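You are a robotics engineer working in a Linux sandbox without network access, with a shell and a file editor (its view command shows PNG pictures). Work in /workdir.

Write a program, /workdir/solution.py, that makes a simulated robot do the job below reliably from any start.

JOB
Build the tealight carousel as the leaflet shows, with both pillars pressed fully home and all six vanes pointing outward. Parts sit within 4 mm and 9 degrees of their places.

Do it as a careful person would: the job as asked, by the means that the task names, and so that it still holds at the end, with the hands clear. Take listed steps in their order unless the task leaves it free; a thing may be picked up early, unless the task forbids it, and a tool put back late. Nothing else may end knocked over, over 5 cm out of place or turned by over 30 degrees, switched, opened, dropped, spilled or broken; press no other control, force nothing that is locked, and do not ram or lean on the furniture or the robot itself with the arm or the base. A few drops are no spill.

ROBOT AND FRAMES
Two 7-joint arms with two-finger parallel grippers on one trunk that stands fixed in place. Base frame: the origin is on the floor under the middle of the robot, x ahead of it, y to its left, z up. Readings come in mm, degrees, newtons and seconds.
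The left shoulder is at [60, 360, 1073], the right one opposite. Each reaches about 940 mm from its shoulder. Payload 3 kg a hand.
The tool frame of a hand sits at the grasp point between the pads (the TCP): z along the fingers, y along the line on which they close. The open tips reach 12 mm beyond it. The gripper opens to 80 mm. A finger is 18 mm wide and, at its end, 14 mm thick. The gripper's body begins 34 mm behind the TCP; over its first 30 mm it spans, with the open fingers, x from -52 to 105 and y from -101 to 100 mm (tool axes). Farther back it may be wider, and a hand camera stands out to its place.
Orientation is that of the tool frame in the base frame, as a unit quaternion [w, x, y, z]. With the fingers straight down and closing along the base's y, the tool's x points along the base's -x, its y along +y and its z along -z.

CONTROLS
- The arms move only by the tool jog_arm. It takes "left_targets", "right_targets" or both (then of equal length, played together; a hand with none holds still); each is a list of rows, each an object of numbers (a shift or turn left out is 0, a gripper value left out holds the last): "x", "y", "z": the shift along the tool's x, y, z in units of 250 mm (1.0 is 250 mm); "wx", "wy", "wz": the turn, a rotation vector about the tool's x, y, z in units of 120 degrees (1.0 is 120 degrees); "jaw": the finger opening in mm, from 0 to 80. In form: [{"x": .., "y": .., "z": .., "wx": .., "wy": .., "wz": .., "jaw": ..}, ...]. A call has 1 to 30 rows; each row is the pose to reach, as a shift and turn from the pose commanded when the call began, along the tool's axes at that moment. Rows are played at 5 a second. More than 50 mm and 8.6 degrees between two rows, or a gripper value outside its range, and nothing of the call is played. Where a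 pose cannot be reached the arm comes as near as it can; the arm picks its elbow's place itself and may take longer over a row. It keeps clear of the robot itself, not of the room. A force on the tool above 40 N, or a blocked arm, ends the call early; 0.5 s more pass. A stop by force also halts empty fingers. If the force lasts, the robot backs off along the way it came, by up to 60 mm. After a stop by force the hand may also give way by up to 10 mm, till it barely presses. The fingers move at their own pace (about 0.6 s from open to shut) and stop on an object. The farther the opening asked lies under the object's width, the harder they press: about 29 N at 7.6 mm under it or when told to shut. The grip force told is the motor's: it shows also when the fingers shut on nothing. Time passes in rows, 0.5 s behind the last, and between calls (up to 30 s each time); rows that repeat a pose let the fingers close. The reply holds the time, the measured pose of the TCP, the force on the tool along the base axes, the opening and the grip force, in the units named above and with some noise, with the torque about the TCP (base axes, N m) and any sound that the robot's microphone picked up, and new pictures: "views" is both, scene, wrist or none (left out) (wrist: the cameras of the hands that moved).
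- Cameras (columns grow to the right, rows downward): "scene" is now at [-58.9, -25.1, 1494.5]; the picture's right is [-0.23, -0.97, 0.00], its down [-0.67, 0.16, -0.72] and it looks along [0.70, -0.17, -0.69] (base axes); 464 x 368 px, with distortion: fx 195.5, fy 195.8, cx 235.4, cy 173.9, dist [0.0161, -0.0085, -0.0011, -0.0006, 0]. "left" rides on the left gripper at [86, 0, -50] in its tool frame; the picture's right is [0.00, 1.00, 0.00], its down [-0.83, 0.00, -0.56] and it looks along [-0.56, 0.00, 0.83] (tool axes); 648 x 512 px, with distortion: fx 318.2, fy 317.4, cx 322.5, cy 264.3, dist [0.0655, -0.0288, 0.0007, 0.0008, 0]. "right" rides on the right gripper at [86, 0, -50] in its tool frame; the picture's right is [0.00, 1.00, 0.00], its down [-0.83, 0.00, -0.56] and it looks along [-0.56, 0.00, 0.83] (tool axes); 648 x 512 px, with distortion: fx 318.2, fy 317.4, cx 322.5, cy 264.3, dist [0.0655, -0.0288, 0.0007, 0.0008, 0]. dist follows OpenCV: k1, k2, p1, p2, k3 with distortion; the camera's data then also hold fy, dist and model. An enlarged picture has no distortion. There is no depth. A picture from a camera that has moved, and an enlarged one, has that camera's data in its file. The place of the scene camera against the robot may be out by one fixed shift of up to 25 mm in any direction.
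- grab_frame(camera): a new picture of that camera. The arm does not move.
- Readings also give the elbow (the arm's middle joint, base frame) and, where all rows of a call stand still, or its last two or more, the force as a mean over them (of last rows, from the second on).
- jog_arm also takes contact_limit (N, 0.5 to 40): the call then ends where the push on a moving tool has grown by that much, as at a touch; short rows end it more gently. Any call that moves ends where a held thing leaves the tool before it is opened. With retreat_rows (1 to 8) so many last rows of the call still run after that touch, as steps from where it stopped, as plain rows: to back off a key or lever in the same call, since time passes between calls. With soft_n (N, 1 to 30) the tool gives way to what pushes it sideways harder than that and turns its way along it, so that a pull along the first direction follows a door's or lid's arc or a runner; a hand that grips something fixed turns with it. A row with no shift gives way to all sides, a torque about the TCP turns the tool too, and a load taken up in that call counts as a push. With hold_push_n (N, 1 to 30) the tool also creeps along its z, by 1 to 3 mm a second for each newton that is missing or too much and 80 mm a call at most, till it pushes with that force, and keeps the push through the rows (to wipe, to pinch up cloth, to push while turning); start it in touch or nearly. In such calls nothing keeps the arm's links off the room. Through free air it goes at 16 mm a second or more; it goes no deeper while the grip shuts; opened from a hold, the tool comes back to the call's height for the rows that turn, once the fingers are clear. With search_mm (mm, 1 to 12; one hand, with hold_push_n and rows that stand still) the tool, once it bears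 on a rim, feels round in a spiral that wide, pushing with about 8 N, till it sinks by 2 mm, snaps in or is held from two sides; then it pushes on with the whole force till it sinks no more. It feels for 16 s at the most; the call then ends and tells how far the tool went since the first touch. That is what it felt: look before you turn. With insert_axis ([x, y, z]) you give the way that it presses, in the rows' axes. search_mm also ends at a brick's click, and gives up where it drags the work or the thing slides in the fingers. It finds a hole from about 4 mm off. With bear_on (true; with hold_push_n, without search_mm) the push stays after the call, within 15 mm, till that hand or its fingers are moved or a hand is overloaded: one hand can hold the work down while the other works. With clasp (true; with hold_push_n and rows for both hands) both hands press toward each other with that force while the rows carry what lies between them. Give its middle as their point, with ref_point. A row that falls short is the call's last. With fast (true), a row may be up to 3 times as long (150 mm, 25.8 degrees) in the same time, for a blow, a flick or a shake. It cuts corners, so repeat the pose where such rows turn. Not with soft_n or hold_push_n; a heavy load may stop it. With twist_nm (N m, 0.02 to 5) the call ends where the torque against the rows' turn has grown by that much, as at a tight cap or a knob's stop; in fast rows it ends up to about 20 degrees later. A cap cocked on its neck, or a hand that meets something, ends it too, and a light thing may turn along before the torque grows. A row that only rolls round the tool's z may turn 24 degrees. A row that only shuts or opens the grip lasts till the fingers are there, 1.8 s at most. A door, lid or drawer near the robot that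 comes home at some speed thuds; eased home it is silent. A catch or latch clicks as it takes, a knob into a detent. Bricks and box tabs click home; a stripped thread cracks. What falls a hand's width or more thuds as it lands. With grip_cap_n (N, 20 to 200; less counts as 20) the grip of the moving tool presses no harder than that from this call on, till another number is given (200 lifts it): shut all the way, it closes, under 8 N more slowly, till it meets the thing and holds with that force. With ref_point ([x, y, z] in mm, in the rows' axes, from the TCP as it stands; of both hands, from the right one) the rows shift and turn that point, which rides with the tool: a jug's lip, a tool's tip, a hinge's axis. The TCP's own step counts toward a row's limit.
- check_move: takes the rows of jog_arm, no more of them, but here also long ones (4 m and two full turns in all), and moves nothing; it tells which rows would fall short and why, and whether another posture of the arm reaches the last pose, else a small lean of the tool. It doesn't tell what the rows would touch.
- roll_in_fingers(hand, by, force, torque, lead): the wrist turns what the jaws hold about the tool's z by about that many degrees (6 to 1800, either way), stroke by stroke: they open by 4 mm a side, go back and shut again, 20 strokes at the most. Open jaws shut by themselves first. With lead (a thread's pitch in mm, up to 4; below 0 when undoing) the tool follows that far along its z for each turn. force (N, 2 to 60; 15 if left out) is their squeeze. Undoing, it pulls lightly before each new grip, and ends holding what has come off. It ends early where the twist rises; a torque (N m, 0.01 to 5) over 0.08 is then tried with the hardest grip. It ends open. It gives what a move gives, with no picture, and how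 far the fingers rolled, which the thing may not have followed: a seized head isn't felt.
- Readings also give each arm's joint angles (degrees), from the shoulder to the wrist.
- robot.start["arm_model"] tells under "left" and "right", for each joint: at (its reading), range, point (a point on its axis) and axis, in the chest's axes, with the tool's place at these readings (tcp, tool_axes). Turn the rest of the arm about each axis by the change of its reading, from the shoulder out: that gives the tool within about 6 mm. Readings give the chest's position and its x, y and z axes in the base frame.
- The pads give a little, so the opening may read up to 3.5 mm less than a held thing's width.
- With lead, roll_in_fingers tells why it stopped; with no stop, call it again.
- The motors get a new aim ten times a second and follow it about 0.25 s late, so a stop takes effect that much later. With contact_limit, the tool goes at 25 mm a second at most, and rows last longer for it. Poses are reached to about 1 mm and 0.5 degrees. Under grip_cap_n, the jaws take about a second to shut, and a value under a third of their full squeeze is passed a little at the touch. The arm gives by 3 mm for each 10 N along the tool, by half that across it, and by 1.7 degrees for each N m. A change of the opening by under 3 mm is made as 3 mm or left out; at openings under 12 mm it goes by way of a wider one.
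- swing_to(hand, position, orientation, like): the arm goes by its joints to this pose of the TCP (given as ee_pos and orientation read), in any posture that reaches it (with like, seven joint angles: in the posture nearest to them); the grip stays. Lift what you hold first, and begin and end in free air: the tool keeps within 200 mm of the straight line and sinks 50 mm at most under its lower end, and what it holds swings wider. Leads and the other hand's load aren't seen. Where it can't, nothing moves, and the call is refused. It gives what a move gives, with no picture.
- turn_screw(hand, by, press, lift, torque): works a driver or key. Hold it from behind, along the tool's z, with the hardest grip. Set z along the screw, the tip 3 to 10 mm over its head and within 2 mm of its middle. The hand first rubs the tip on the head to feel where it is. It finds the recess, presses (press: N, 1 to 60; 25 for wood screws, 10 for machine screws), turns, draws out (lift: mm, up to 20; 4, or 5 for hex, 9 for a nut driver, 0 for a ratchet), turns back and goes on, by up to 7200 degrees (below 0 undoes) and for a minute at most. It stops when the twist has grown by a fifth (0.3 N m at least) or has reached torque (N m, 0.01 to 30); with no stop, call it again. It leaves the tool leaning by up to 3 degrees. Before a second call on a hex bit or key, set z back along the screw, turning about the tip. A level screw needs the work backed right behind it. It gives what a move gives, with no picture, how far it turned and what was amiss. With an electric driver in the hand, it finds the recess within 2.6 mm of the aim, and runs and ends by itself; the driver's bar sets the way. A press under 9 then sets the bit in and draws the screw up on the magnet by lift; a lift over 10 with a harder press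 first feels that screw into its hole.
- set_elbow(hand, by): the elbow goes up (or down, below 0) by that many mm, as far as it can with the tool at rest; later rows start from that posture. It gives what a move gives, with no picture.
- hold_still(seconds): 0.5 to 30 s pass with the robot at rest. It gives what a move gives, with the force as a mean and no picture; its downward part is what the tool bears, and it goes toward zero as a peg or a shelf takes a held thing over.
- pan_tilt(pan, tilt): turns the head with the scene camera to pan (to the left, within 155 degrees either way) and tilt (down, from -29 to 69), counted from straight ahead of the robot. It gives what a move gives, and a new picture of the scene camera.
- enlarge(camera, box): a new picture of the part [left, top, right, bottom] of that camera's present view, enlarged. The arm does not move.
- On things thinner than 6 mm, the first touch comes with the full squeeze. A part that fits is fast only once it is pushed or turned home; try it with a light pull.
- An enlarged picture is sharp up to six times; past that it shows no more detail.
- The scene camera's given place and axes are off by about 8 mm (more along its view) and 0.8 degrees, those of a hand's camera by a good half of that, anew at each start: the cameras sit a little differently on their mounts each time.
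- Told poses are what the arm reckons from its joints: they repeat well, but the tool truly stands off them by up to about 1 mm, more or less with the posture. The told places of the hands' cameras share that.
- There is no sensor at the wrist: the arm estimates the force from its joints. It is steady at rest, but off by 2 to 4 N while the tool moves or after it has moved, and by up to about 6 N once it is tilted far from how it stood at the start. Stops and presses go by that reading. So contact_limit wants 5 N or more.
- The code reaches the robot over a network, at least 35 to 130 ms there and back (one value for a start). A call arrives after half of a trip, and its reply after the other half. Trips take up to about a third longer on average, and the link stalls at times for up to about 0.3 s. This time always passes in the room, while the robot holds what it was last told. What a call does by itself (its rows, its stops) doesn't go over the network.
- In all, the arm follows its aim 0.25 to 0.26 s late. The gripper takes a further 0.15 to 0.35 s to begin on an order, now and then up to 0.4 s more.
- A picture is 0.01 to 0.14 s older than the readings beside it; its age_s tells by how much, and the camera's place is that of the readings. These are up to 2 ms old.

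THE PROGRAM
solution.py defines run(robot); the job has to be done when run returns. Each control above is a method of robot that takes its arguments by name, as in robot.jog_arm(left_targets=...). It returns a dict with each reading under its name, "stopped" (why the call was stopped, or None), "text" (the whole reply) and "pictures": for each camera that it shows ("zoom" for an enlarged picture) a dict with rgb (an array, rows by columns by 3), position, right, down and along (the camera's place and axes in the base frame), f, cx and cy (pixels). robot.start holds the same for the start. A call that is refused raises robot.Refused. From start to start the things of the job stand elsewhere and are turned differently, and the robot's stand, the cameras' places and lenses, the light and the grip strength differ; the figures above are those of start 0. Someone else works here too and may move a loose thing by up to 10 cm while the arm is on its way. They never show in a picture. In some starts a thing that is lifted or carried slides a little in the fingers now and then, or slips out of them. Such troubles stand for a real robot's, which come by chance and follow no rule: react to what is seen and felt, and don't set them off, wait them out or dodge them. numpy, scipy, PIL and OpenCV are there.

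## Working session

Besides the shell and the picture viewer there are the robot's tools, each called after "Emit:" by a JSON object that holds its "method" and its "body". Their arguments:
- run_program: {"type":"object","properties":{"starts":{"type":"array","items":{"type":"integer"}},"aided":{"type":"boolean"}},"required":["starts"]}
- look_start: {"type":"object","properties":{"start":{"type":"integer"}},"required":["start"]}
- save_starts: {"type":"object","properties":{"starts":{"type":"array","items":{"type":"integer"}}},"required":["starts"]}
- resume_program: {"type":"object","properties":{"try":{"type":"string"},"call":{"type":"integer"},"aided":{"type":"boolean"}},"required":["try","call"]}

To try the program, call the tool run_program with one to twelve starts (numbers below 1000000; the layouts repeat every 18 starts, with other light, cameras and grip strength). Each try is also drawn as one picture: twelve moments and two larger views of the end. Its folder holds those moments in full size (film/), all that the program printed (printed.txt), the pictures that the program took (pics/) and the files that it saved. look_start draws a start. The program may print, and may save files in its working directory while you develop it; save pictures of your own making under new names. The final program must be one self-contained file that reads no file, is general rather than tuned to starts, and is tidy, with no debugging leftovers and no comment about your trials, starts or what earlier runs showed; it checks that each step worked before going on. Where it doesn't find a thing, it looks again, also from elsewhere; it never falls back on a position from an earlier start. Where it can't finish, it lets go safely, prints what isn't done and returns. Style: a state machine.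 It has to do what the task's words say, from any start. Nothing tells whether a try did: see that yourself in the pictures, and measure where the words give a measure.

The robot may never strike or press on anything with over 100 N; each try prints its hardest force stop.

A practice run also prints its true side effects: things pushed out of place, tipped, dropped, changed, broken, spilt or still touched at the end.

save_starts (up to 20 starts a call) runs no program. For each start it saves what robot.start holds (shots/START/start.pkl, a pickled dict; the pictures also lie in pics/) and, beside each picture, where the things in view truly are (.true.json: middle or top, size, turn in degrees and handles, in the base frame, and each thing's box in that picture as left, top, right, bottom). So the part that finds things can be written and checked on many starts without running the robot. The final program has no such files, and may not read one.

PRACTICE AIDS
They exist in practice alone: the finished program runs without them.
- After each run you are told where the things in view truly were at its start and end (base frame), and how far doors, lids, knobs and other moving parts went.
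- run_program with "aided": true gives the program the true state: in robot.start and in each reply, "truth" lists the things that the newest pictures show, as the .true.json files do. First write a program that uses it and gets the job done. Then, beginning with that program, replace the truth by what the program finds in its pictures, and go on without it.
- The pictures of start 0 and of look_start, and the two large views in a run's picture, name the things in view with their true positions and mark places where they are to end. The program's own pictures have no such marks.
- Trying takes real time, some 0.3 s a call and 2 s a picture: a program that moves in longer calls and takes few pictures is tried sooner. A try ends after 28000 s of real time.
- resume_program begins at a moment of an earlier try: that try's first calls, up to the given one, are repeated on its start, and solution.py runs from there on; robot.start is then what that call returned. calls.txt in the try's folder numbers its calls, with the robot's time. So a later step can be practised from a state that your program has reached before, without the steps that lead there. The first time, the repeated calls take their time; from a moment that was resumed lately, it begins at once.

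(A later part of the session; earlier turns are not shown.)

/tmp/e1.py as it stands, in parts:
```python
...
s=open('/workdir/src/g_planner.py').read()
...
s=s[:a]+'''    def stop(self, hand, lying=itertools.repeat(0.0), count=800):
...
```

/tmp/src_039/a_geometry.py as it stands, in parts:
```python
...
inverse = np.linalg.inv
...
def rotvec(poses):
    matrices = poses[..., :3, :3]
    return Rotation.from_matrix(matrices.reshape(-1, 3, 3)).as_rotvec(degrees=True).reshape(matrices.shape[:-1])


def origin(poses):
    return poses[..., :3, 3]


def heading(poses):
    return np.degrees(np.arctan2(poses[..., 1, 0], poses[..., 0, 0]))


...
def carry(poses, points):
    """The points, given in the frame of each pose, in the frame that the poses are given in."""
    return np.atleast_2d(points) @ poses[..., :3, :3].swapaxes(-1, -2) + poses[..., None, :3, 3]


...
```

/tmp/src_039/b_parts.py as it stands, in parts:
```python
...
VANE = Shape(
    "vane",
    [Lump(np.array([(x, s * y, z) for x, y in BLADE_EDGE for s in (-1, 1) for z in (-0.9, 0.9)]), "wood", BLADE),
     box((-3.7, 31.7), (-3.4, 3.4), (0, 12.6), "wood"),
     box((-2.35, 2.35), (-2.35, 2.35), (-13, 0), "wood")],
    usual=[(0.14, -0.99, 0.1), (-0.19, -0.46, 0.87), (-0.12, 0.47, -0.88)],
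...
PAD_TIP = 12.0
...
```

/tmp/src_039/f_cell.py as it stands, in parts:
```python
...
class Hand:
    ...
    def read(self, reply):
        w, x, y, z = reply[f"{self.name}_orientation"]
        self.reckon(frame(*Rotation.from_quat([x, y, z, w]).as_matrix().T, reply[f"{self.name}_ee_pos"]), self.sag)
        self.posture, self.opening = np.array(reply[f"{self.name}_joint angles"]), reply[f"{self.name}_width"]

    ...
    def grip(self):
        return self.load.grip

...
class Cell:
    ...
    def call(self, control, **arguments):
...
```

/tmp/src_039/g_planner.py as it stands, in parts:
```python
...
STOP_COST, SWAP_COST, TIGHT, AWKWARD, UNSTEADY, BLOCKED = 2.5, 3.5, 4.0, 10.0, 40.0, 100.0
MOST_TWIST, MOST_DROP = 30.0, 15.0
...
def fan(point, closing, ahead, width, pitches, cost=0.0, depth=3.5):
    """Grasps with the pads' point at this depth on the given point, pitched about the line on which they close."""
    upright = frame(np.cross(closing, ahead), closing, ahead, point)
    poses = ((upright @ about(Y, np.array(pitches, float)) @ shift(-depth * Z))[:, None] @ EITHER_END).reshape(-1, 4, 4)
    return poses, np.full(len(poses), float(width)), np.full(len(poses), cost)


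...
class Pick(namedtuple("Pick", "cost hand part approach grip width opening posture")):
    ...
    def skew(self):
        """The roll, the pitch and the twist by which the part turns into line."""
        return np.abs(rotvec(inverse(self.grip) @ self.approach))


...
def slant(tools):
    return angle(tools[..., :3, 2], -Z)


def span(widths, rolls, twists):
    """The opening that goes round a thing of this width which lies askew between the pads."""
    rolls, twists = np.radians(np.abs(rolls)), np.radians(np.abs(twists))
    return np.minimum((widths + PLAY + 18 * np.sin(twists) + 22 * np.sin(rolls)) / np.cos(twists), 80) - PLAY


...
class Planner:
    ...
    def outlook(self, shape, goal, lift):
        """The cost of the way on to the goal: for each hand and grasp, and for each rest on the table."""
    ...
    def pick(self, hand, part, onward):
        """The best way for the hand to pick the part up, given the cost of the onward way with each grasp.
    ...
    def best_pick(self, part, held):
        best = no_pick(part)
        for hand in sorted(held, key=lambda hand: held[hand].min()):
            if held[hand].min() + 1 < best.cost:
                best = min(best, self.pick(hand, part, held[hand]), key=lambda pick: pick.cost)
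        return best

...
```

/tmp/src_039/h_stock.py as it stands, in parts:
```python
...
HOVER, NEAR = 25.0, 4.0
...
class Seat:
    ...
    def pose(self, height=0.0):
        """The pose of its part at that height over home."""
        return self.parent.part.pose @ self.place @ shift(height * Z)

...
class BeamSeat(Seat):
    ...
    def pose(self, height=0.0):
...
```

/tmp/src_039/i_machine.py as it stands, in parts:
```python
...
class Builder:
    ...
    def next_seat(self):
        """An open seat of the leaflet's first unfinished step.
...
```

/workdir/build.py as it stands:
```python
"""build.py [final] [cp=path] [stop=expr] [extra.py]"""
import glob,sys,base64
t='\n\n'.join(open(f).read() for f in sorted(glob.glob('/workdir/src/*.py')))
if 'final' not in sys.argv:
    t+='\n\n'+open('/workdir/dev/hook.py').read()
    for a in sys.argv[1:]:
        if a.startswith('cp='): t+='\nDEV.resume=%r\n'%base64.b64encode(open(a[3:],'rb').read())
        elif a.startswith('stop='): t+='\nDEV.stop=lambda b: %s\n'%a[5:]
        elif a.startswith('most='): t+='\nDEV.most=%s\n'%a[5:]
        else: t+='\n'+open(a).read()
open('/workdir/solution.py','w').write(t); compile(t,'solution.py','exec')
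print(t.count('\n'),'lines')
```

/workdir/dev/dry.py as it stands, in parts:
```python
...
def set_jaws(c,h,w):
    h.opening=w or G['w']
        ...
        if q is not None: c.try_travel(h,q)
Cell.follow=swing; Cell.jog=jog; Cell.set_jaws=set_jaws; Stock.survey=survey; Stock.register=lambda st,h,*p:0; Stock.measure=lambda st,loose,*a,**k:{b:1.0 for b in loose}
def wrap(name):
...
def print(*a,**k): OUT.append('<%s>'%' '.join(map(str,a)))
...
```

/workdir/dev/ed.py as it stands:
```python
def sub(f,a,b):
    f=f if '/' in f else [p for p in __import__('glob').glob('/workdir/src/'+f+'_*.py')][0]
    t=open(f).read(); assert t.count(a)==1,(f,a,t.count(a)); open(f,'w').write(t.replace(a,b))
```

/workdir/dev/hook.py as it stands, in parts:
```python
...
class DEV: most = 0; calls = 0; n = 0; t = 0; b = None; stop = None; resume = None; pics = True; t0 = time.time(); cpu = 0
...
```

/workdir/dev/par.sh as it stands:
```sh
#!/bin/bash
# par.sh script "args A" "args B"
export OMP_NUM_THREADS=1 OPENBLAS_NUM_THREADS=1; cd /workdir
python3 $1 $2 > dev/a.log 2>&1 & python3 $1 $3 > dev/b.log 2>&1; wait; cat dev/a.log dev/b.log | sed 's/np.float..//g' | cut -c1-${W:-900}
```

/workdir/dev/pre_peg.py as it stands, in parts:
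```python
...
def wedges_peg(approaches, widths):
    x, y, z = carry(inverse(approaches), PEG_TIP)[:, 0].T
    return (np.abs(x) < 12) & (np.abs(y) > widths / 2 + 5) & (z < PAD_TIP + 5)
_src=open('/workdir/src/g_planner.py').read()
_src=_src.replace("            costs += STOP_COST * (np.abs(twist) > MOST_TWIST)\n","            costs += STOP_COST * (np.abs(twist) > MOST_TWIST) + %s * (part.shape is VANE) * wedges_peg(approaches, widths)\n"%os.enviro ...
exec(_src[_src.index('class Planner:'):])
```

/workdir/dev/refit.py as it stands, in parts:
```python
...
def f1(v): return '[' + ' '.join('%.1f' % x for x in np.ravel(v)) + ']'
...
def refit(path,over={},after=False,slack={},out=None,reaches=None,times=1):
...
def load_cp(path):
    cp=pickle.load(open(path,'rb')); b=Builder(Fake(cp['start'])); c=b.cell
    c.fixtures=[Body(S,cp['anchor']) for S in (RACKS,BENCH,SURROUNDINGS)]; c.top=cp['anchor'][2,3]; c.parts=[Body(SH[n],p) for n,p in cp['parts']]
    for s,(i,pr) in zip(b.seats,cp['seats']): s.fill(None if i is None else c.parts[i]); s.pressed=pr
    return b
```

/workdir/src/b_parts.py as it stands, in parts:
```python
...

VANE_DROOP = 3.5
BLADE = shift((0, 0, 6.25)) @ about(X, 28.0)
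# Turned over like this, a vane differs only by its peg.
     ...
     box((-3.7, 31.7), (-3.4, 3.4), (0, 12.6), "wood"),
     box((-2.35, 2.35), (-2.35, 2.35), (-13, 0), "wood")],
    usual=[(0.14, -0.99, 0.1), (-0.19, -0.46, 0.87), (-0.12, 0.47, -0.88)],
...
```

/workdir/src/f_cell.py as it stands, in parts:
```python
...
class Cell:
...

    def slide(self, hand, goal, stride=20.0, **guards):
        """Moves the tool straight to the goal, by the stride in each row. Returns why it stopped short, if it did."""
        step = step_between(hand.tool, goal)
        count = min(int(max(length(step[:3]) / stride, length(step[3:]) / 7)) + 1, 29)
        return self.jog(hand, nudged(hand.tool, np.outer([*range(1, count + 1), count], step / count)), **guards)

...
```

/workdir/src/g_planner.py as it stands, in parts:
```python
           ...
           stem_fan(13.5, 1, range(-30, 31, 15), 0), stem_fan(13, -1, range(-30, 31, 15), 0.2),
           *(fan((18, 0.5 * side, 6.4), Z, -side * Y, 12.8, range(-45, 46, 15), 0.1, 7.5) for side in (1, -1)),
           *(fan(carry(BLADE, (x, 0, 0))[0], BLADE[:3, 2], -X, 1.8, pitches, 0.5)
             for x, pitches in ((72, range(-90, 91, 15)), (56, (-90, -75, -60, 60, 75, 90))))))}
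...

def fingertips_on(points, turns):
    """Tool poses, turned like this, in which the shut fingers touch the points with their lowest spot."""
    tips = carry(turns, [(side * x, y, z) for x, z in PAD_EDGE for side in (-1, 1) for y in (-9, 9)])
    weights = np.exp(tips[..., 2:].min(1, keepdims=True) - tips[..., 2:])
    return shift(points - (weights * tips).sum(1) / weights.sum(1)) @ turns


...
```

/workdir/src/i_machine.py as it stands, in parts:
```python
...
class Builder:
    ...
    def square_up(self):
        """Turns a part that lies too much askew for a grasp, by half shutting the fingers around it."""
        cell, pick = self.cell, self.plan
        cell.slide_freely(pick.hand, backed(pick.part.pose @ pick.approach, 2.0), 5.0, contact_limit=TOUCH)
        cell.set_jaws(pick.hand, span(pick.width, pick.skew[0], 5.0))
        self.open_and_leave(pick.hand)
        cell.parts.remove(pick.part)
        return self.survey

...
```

```bash
cd /workdir && python3 - <<'E'
exec(open('/workdir/dev/ed.py').read())
sub('g','''           *(fan((18, 0.5 * side, 6.4), Z, -side * Y, 12.8, range(-45, 46, 15), 0.1, 7.5) for side in (1, -1)),
''','''           *(fan((x, 0.5 * side, 6.4), Z, -side * Y, 12.8, range(-45, 46, 15), cost, 7.5)
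             for x, cost in ((18, 0.1), (29, 1.6)) for side in (1, -1)),
''')
sub('g','''def fingertips_on(points, turns):''','''def wedges_peg(tools, widths):
    """Whether the pads, shutting at these poses in a vane's frame, bear on its peg, which can shoot it out of them."""
    x, y, z = carry(inverse(tools), (0, 0, -VANE_PEG))[:, 0].T
    return (np.abs(x) < 11) & (np.abs(y) > widths / 2 + 5) & (z < 2 * PAD_TIP)


def fingertips_on(points, turns):''')
sub('g','''            costs += STOP_COST * (np.abs(twist) > MOST_TWIST)
''','''            costs += STOP_COST * (np.abs(twist) > MOST_TWIST)
            costs += AWKWARD * (part.shape is VANE) * wedges_peg(approaches, widths)
''')
sub('b','VANE_DROOP = 3.5\n','VANE_DROOP, VANE_PEG = 3.5, 13.0\n')
sub('b','(-2.35, 2.35), (-13, 0), "wood")','(-2.35, 2.35), (-VANE_PEG, 0), "wood")')
sub('f','''    def slide(self, hand, goal, stride=20.0, **guards):''','''    def ease_jaws(self, hand, opening):
        """Brings the fingers to the opening in short steps, so that they don't fling what they meet."""
        steps = np.linspace(hand.opening, opening, max(int(abs(hand.opening - opening) / 3.5), 1) + 1)[1:]
        for step in steps.tolist():
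            self.call("jog_arm", **{f"{hand.name}_targets": [{"jaw": step}] * 2})

    def slide(self, hand, goal, stride=20.0, **guards):''')
sub('i','cell.set_jaws(pick.hand, span(pick.width, pick.skew[0], 5.0))','cell.ease_jaws(pick.hand, span(pick.width, pick.skew[0], 5.0))')
E
sed -i 's/Cell.set_jaws=set_jaws;/Cell.set_jaws=Cell.ease_jaws=set_jaws;/' dev/dry.py
cat > dev/t96.py <<'E'
import os
exec(open('/workdir/dev/refit.py').read())
for path in sys.argv[1:]:
    b=load_cp(path); c=b.cell; P=b.planner; seat=b.next_seat(); held,lying=P.outlook(VANE,seat.pose(),seat.depth+HOVER)
    for v in [p for p in c.parts if p.shape is VANE and not p.seat and p.pose[1,3]<-530]:
      for _ in range(3):
        p=P.best_pick(v,held); t=v.pose@p.approach
        if p.cost<np.inf: print(path,f1(origin(v.pose)),'yaw %.0f'%heading(v.pose),'cost %.1f'%p.cost,f1(origin(t)),'tilt %.0f w %.1f'%(slant(t),p.width),'skew',f1(rotvec(inverse(p.grip)@p.approach)),'x %.0f'%p.grip[0,3],'peg',f1(carry(inverse(p.approach),(0,0,-13))),flush=True)
E
ls runs/035_start58/cp8*.pkl runs/035_start65/cp6*.pkl runs/038_start83/cp7*.pkl runs/037_start7[0-5]/log.txt; grep -l "828.7 -571.2" runs/*/log.txt;  grep -l "596.4 -559.8" runs/*/log.txt; grep -l "731.3 -575.5" runs/*/log.txt; grep -l "927.4 -443.6" runs/*/log.txt
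W=300 dev/par.sh dev/t96.py "runs/037_start79/cp560.pkl runs/035_start58/cp872.pkl" "runs/035_start61/cp566.pkl runs/035_start65/cp630.pkl"
```

```text
runs/035_start58/cp834.pkl
runs/035_start58/cp872.pkl
runs/035_start65/cp630.pkl
runs/035_start65/cp678.pkl
runs/037_start70/log.txt
runs/037_start71/log.txt
runs/037_start72/log.txt
runs/037_start73/log.txt
runs/037_start74/log.txt
runs/037_start75/log.txt
runs/038_start83/cp728.pkl
runs/038_start83/cp772.pkl
runs/037_start70/log.txt
runs/035_start58/log.txt
runs/035_start65/log.txt
runs/033_start37/log.txt
runs/037_start79/cp560.pkl [851.7 -565.7 744.6] yaw 7 cost 19.4 [876.9 -554.9 757.5] tilt 20 w 12.8 skew [-22.0 -0.0 32.3] x 27 peg [-13.3 31.4 12.4]
runs/037_start79/cp560.pkl [851.7 -565.7 744.6] yaw 7 cost 18.9 [877.0 -554.8 756.3] tilt 22 w 12.8 skew [-22.0 -0.0 32.0] x 27 peg [-12.9 32.1 10.0]
runs/037_start79/cp560.pkl [851.7 -565.7 744.6] yaw 7 cost 18.8 [877.0 -554.7 756.0] tilt 23 w 12.8 skew [-22.0 -0.0 30.8] x 27 peg [-13.5 32.0 9.4]
runs/035_start58/cp872.pkl [578.8 -565.5 744.0] yaw -4 cost 15.3 [604.3 -559.3 756.0] tilt 30 w 12.8 skew [22.0 0.0 22.8] x 26 peg [16.5 -30.3 6.6]
runs/035_start58/cp872.pkl [578.8 -565.5 744.0] yaw -4 cost 15.3 [604.4 -559.4 755.8] tilt 29 w 12.8 skew [-20.9 0.0 23.1] x 26 peg [-16.5 30.4 6.1]
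runs/035_start58/cp872.pkl [578.8 -565.5 744.0] yaw -4 cost 15.3 [604.2 -559.3 756.0] tilt 30 w 12.8 skew [21.8 -0.0 22.0] x 26 peg [16.9 -30.1 6.4]
runs/035_start61/cp566.pkl [855.1 -568.3 744.0] yaw 7 cost 21.0 [880.2 -557.2 757.8] tilt 19 w 12.8 skew [22.0 -0.0 35.8] x 27 peg [11.7 -31.7 14.0]
runs/035_start61/cp566.pkl [855.1 -568.3 744.0] yaw 7 cost 20.5 [879.9 -557.3 757.9] tilt 20 w 12.8 skew [-22.0 0.0 35.5] x 27 peg [-11.7 31.8 13.4]
runs/035_start61/cp566.pkl [855.1 -568.3 744.0] yaw 7 cost 21.5 [879.9 -557.3 758.6] tilt 19 w 12.8 skew [-22.0 0.0 35.8] x 27 peg [-11.8 31.4 14.8]
runs/035_start65/cp630.pkl [713.3 -582.9 744.3] yaw 3 cost 21.4 [730.9 -575.4 757.8] tilt 4 w 12.8 skew [-12.8 0.0 -51.8] x 20 peg [-25.3 -3.5 16.4]
runs/035_start65/cp630.pkl [713.3 -582.9 744.3] yaw 3 cost 20.2 [730.8 -575.4 756.1] tilt 3 w 12.8 skew [-11.2 0.0 -53.4] x 20 peg [-25.5 -3.7 14.4]
runs/035_start65/cp630.pkl [713.3 -582.9 744.3] yaw 3 cost 20.1 [731.0 -575.2 756.0] tilt 5 w 12.8 skew [-12.8 0.0 -51.5] x 20 peg [-25.3 -3.0 15.2]
```

```bash
cd /workdir && cat > dev/one.sh <<'E'
#!/bin/bash
# one.sh RUN CALL: a dev build that resumes there and stops after one more part is seated
cd /workdir; python3 build.py cp=runs/$1/cp$2.pkl most=3 'stop=sum(s.part is not None for s in b.seats)>sum(i is not None for i,_ in pickle.loads(base64.b64decode(DEV.resume))["seats"])'
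E
chmod +x dev/one.sh; dev/one.sh 035_start61 566; cat dev/lg.py
```

```text
2800 lines
"""lg.py RUN [a b]: anomalies, or the lines of calls a..b"""
import sys,re,glob
for d in sorted(glob.glob('/workdir/runs/'+sys.argv[1]+'*')):
    L=open(d+'/log.txt').read().split('\n'); print('==',d[14:]); n=0; cur=''
    for l in L:
        m=re.match(r' *(\d+) +\d+s (.*)',l)
        if m: n=int(m[1])
        s=re.sub(r' *(\d+) +\d+s +',r'\1 ',l,count=1); s=re.sub(r'-?\b0\.0\b(?!\d)','0',s)
        if len(sys.argv)>2:
            if int(sys.argv[2])<=n<=int(sys.argv[3]): print(s[:230])
            continue
        if m and m[2].startswith('APPROACH'): cur=m[2].split()[2]
        sup=[float(x) for x in re.findall(r'[a-z]{3,4} (\d\.\d\d) \[',l)]
        if l.startswith('While') or 'Not in' in l or 'built' in l or 'Error' in l or 'end;' in l or 'dev stop' in l or 'DRAG' in l or 'SQUARE' in l: print(n,s[:130])
        elif 'STOP' in l and 'contact' not in l: print(cur,s[:130])
        elif 'STOP' in l and cur!='pillar': print(cur,s.replace('jog_arm stopped ','')[:70])
        elif sup and min(sup)<0.55: print(s[:170])
        elif 'confirm' in l and 'gone [] moved []' not in l: print(s[:250])
```

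Emit:
{"method": "resume_program", "body": {"try": "035_start61", "call": 566}}

```text
start 61: the program ran to its end; ended at 1089 s after 119 calls; force stops 0; side effects: none; picture: runs/043_start61/film.png
truly, at the start (base frame, mm): carousel base middle [814.0, -245.0, 755.0], turned -90.0 degrees; scented tealight middle [761.0, -99.0, 748.0], turned -173.0 degrees; scented tealight middle [645.0, -286.0, 748.0], turned 131.0 degrees; scented tealight middle [818.0, 60.0, 748.0], turned -51.0 degrees; scented tealight middle [669.0, -102.0, 748.0], turned -79.0 degrees; finial middle [637.0, -607.0, 753.0], turned 48.0 degrees; fir tree middle [627.0, 123.0, 772.0], turned -30.0 degrees; finial middle [631.0, -362.0, 753.0], turned 157.0 degrees; fir tree middle [716.0, 50.0, 772.0], turned 122.0 degrees; turntable middle [865.0, -25.0, 848.0], turned -90.0 degrees; cross beam middle [580.0, -223.0, 745.0], turned -87.0 degrees; rotor hub middle [609.0, -12.0, 760.0], turned -111.0 degrees; vane middle [620.0, -453.0, 764.0], turned -90.0 degrees; vane middle [672.0, -453.0, 764.0], turned -90.0 degrees; vane middle [724.0, -453.0, 764.0], turned -90.0 degrees; vane middle [774.0, -522.0, 750.0], turned -109.0 degrees
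truly, at the end (base frame, mm): carousel base middle [814.0, -245.0, 755.0], turned -90.0 degrees; scented tealight middle [875.0, -205.0, 772.0], turned 134.0 degrees; scented tealight middle [753.0, -204.0, 772.0], turned 129.0 degrees; scented tealight middle [753.0, -284.0, 772.0], turned 118.0 degrees; scented tealight middle [874.0, -285.0, 772.0], turned -176.0 degrees; finial middle [815.0, -173.0, 915.0], turned -131.0 degrees; fir tree middle [785.0, -245.0, 802.0], turned -106.0 degrees; finial middle [815.0, -317.0, 915.0], turned -167.0 degrees; fir tree middle [844.0, -244.0, 802.0], turned -55.0 degrees; turntable middle [814.0, -244.0, 849.0], turned 90.0 degrees; cross beam middle [815.0, -245.0, 897.0], turned -90.0 degrees; rotor hub middle [815.0, -244.0, 958.0], turned -150.0 degrees; vane middle [620.0, -453.0, 764.0], turned -90.0 degrees; vane middle [672.0, -453.0, 764.0], turned -90.0 degrees; vane middle [724.0, -453.0, 764.0], turned -90.0 degrees; vane middle [815.0, -179.0, 952.0], turned 90.0 degrees
685 end; real 507 s, cpu 70 s, mishaps 0
```

```bash
cd /workdir && grep -v "LEG\|sag\|mend\|slide" runs/043_start61/log.txt | cut -c1-190; dev/one.sh 035_start58 872
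```

```text
567  863s APPROACH right vane cost 20.4 at [880.0 -557.2 757.7] tilt 20 w 12.8 skew [-22.0 -0.0 35.0] part tilt 84
574  893s    m082 vane 0.96 [-1.3 0.3 0.7 0.5 -0.7 0.3] drift 
574  893s    eased -1.5
574  893s SQUARE_UP 
585  910s SURVEY 
620  957s    confirm: gone [] moved [('hub', '[2.4 -1.5 -0.2 0.7 0.7 -0.2]'), ('finial', '[2.0 -1.3 0.5 -0.3 0.8 7.3]')]
620  957s    search vane colour 0.91 edges 0.89 doubt 0.00 [856.0 -562.0 744.0] tilt 84
620  957s    parts 20 seated 14 top 739.5 [795.2 -25.4 739.5]
620  957s APPROACH right vane cost 14.3 at [880.6 -553.6 755.2] tilt 34 w 12.8 skew [-20.2 -0.0 17.3] part tilt 84
624  993s    m083 vane 0.96 [-1.0 0.2 0.4 0.7 -0.8 0.0] drift 
624  993s    eased -1.0
629 1001s    m084 vane 0.95 [-1.4 0.2 -1.3 2.0 0.6 1.3] drift 
629 1001s HAND_OVER right cost 8.9 opening 12.3
641 1021s    m085 vane 0.97 [0.1 0.0 0.1 -0.1 -0.1 -0.1] drift [0.1 0.2 0.0]
647 1031s    m086 vane 0.94 [0.3 0.2 0.7 -0.0 -0.1 0.1] drift 
649 1036s HAND_OVER left cost 4.8 opening 1.4
657 1047s    m087 vane 0.93 [-0.1 -0.1 0.2 0.0 -0.0 -0.2] drift [-0.0 -0.0 0.2]
663 1057s    m088 vane 0.93 [-0.3 0.1 -0.8 0.0 0.5 -0.2] drift 
664 1060s INSERT right cost 0.5 opening 6.1
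675 1076s    m089 hub 0.91 [0.0 -0.2 0.2 -0.2 -0.2 -0.1] | vane 0.94 [-0.8 -0.0 0.7 0.0 -0.2 -0.0] misfit [0.9 37.2 0.4] drift [0.2 -0.1 0.2]
679 1081s    m090 hub 0.92 [-0.1 0.3 0.0 -0.1 -0.0 0.0] | vane 0.95 [-0.1 -0.0 0.1 -0.1 -0.0 0.1] misfit [0.4 17.1 0.4] drift [0.2 0.1 0.2]
685 1089s    m091 hub 0.90 [-0.2 -0.1 0.2 -2.2 0.0 0.6] | vane 0.95 [-0.0 0.7 -0.1 -1.3 0.4 0.6] misfit [0.2 0.6 2.7] drift [0.2 0.1 0.3]
685 1089s dev stop
end; real 507 s, cpu 70 s, mishaps 0
2800 lines
```

Emit:
{"method": "resume_program", "body": {"try": "035_start58", "call": 872}}

```text
start 58: the program ran to its end; ended at 1535 s after 75 calls; force stops 0; side effects: none; picture: runs/044_start58/film.png
truly, at the start (base frame, mm): carousel base middle [813.0, -252.0, 755.0], turned -97.0 degrees; scented tealight middle [604.0, -128.0, 748.0], turned 100.0 degrees; scented tealight middle [683.0, -104.0, 748.0], turned -80.0 degrees; scented tealight middle [741.0, -100.0, 748.0], turned -93.0 degrees; scented tealight middle [665.0, -170.0, 748.0], turned -83.0 degrees; finial middle [564.0, 42.0, 753.0], turned 144.0 degrees; fir tree middle [886.0, 60.0, 772.0], turned 138.0 degrees; finial middle [667.0, -306.0, 753.0], turned 83.0 degrees; fir tree middle [632.0, -1.0, 772.0], turned 64.0 degrees; turntable middle [841.0, -111.0, 833.0], turned -154.0 degrees; cross beam middle [604.0, -257.0, 745.0], turned -94.0 degrees; rotor hub middle [633.0, 65.0, 760.0], turned 89.0 degrees; vane middle [620.0, -453.0, 764.0], turned -90.0 degrees; vane middle [573.0, -211.0, 745.0], turned 34.0 degrees; vane middle [760.0, -525.0, 750.0], turned -88.0 degrees; vane middle [621.0, -567.0, 750.0], turned -4.0 degrees
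truly, at the end (base frame, mm): carousel base middle [813.0, -252.0, 755.0], turned -97.0 degrees; scented tealight middle [878.0, -221.0, 772.0], turned -2.0 degrees; scented tealight middle [869.0, -299.0, 772.0], turned -152.0 degrees; scented tealight middle [757.0, -205.0, 772.0], turned -172.0 degrees; scented tealight middle [747.0, -284.0, 772.0], turned -87.0 degrees; finial middle [805.0, -323.0, 915.0], turned 130.0 degrees; fir tree middle [783.0, -251.0, 802.0], turned -85.0 degrees; finial middle [823.0, -180.0, 915.0], turned 140.0 degrees; fir tree middle [843.0, -254.0, 802.0], turned -78.0 degrees; turntable middle [813.0, -252.0, 849.0], turned 87.0 degrees; cross beam middle [814.0, -251.0, 897.0], turned -97.0 degrees; rotor hub middle [814.0, -251.0, 958.0], turned 20.0 degrees; vane middle [803.0, -315.0, 955.0], turned -100.0 degrees; vane middle [764.0, -209.0, 954.0], turned 140.0 degrees; vane middle [864.0, -293.0, 954.0], turned -40.0 degrees; vane middle [753.0, -274.0, 955.0], turned -160.0 degrees
947 end; real 659 s, cpu 59 s, mishaps 0
```

```bash
cd /workdir && grep -v "LEG\|sag\|mend\|slide" runs/044_start58/log.txt | cut -c1-150; python3 build.py most=25
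```

```text
873 1387s APPROACH right vane cost 15.4 at [605.1 -559.6 756.1] tilt 24 w 12.8 skew [19.4 -0.0 27.5] part tilt 83
878 1427s    POSTURE right off [0.9 0.2 -0.1 0.2 4.6 -0.5 -3.9]
881 1429s    m124 vane 0.94 [0.2 -1.0 0.2 0.3 -0.2 0.1] drift 
881 1429s    eased 1.5
886 1437s    m125 vane 0.96 [2.7 0.2 -2.7 1.1 -4.6 -0.5] drift 
886 1437s HAND_OVER right cost 9.0 opening 12.2
901 1463s    m126 vane 0.95 [0.4 0.0 -0.1 0.1 -0.0 0.1] drift [-0.1 0.2 -0.2]
907 1474s    m127 vane 0.87 [0.1 -0.2 -0.1 -0.0 0.0 -0.2] drift 
909 1478s HAND_OVER left cost 4.9 opening 1.3
919 1492s    m128 vane 0.92 [0.0 0.0 -0.0 -0.1 -0.1 0.0] drift [0.1 0.0 -0.1]
925 1503s    m129 vane 0.88 [0.0 -0.1 0.1 0.0 0.0 -0.1] drift 
926 1506s INSERT right cost 0.4 opening 6.0
937 1520s    m130 hub 0.83 [0.0 0.1 0.4 0.1 0.1 -0.3] | vane 0.86 [-0.0 -0.0 -0.2 0.1 -0.4 0.0] misfit [1.5 38.9 0.7] drift [-0.1 -0.3 0.2]
941 1526s    m131 hub 0.85 [1.6 0.6 1.0 0.1 0.8 -0.4] | vane 0.92 [0.0 -0.0 0.2 -0.0 0.1 0.1] misfit [0.8 16.4 0.9] drift [1.3 -0.2 0.8]
947 1535s    m132 hub 0.86 [-0.5 -0.0 0.2 0.9 -2.2 -0.4] | vane 0.94 [-1.3 -0.8 -0.4 0.3 -1.7 -0.0] misfit [0.4 0.4 3.0] drift [1.5 -0.5 0.7]
947 1535s dev stop
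end; real 659 s, cpu 59 s, mishaps 0
2796 lines
```

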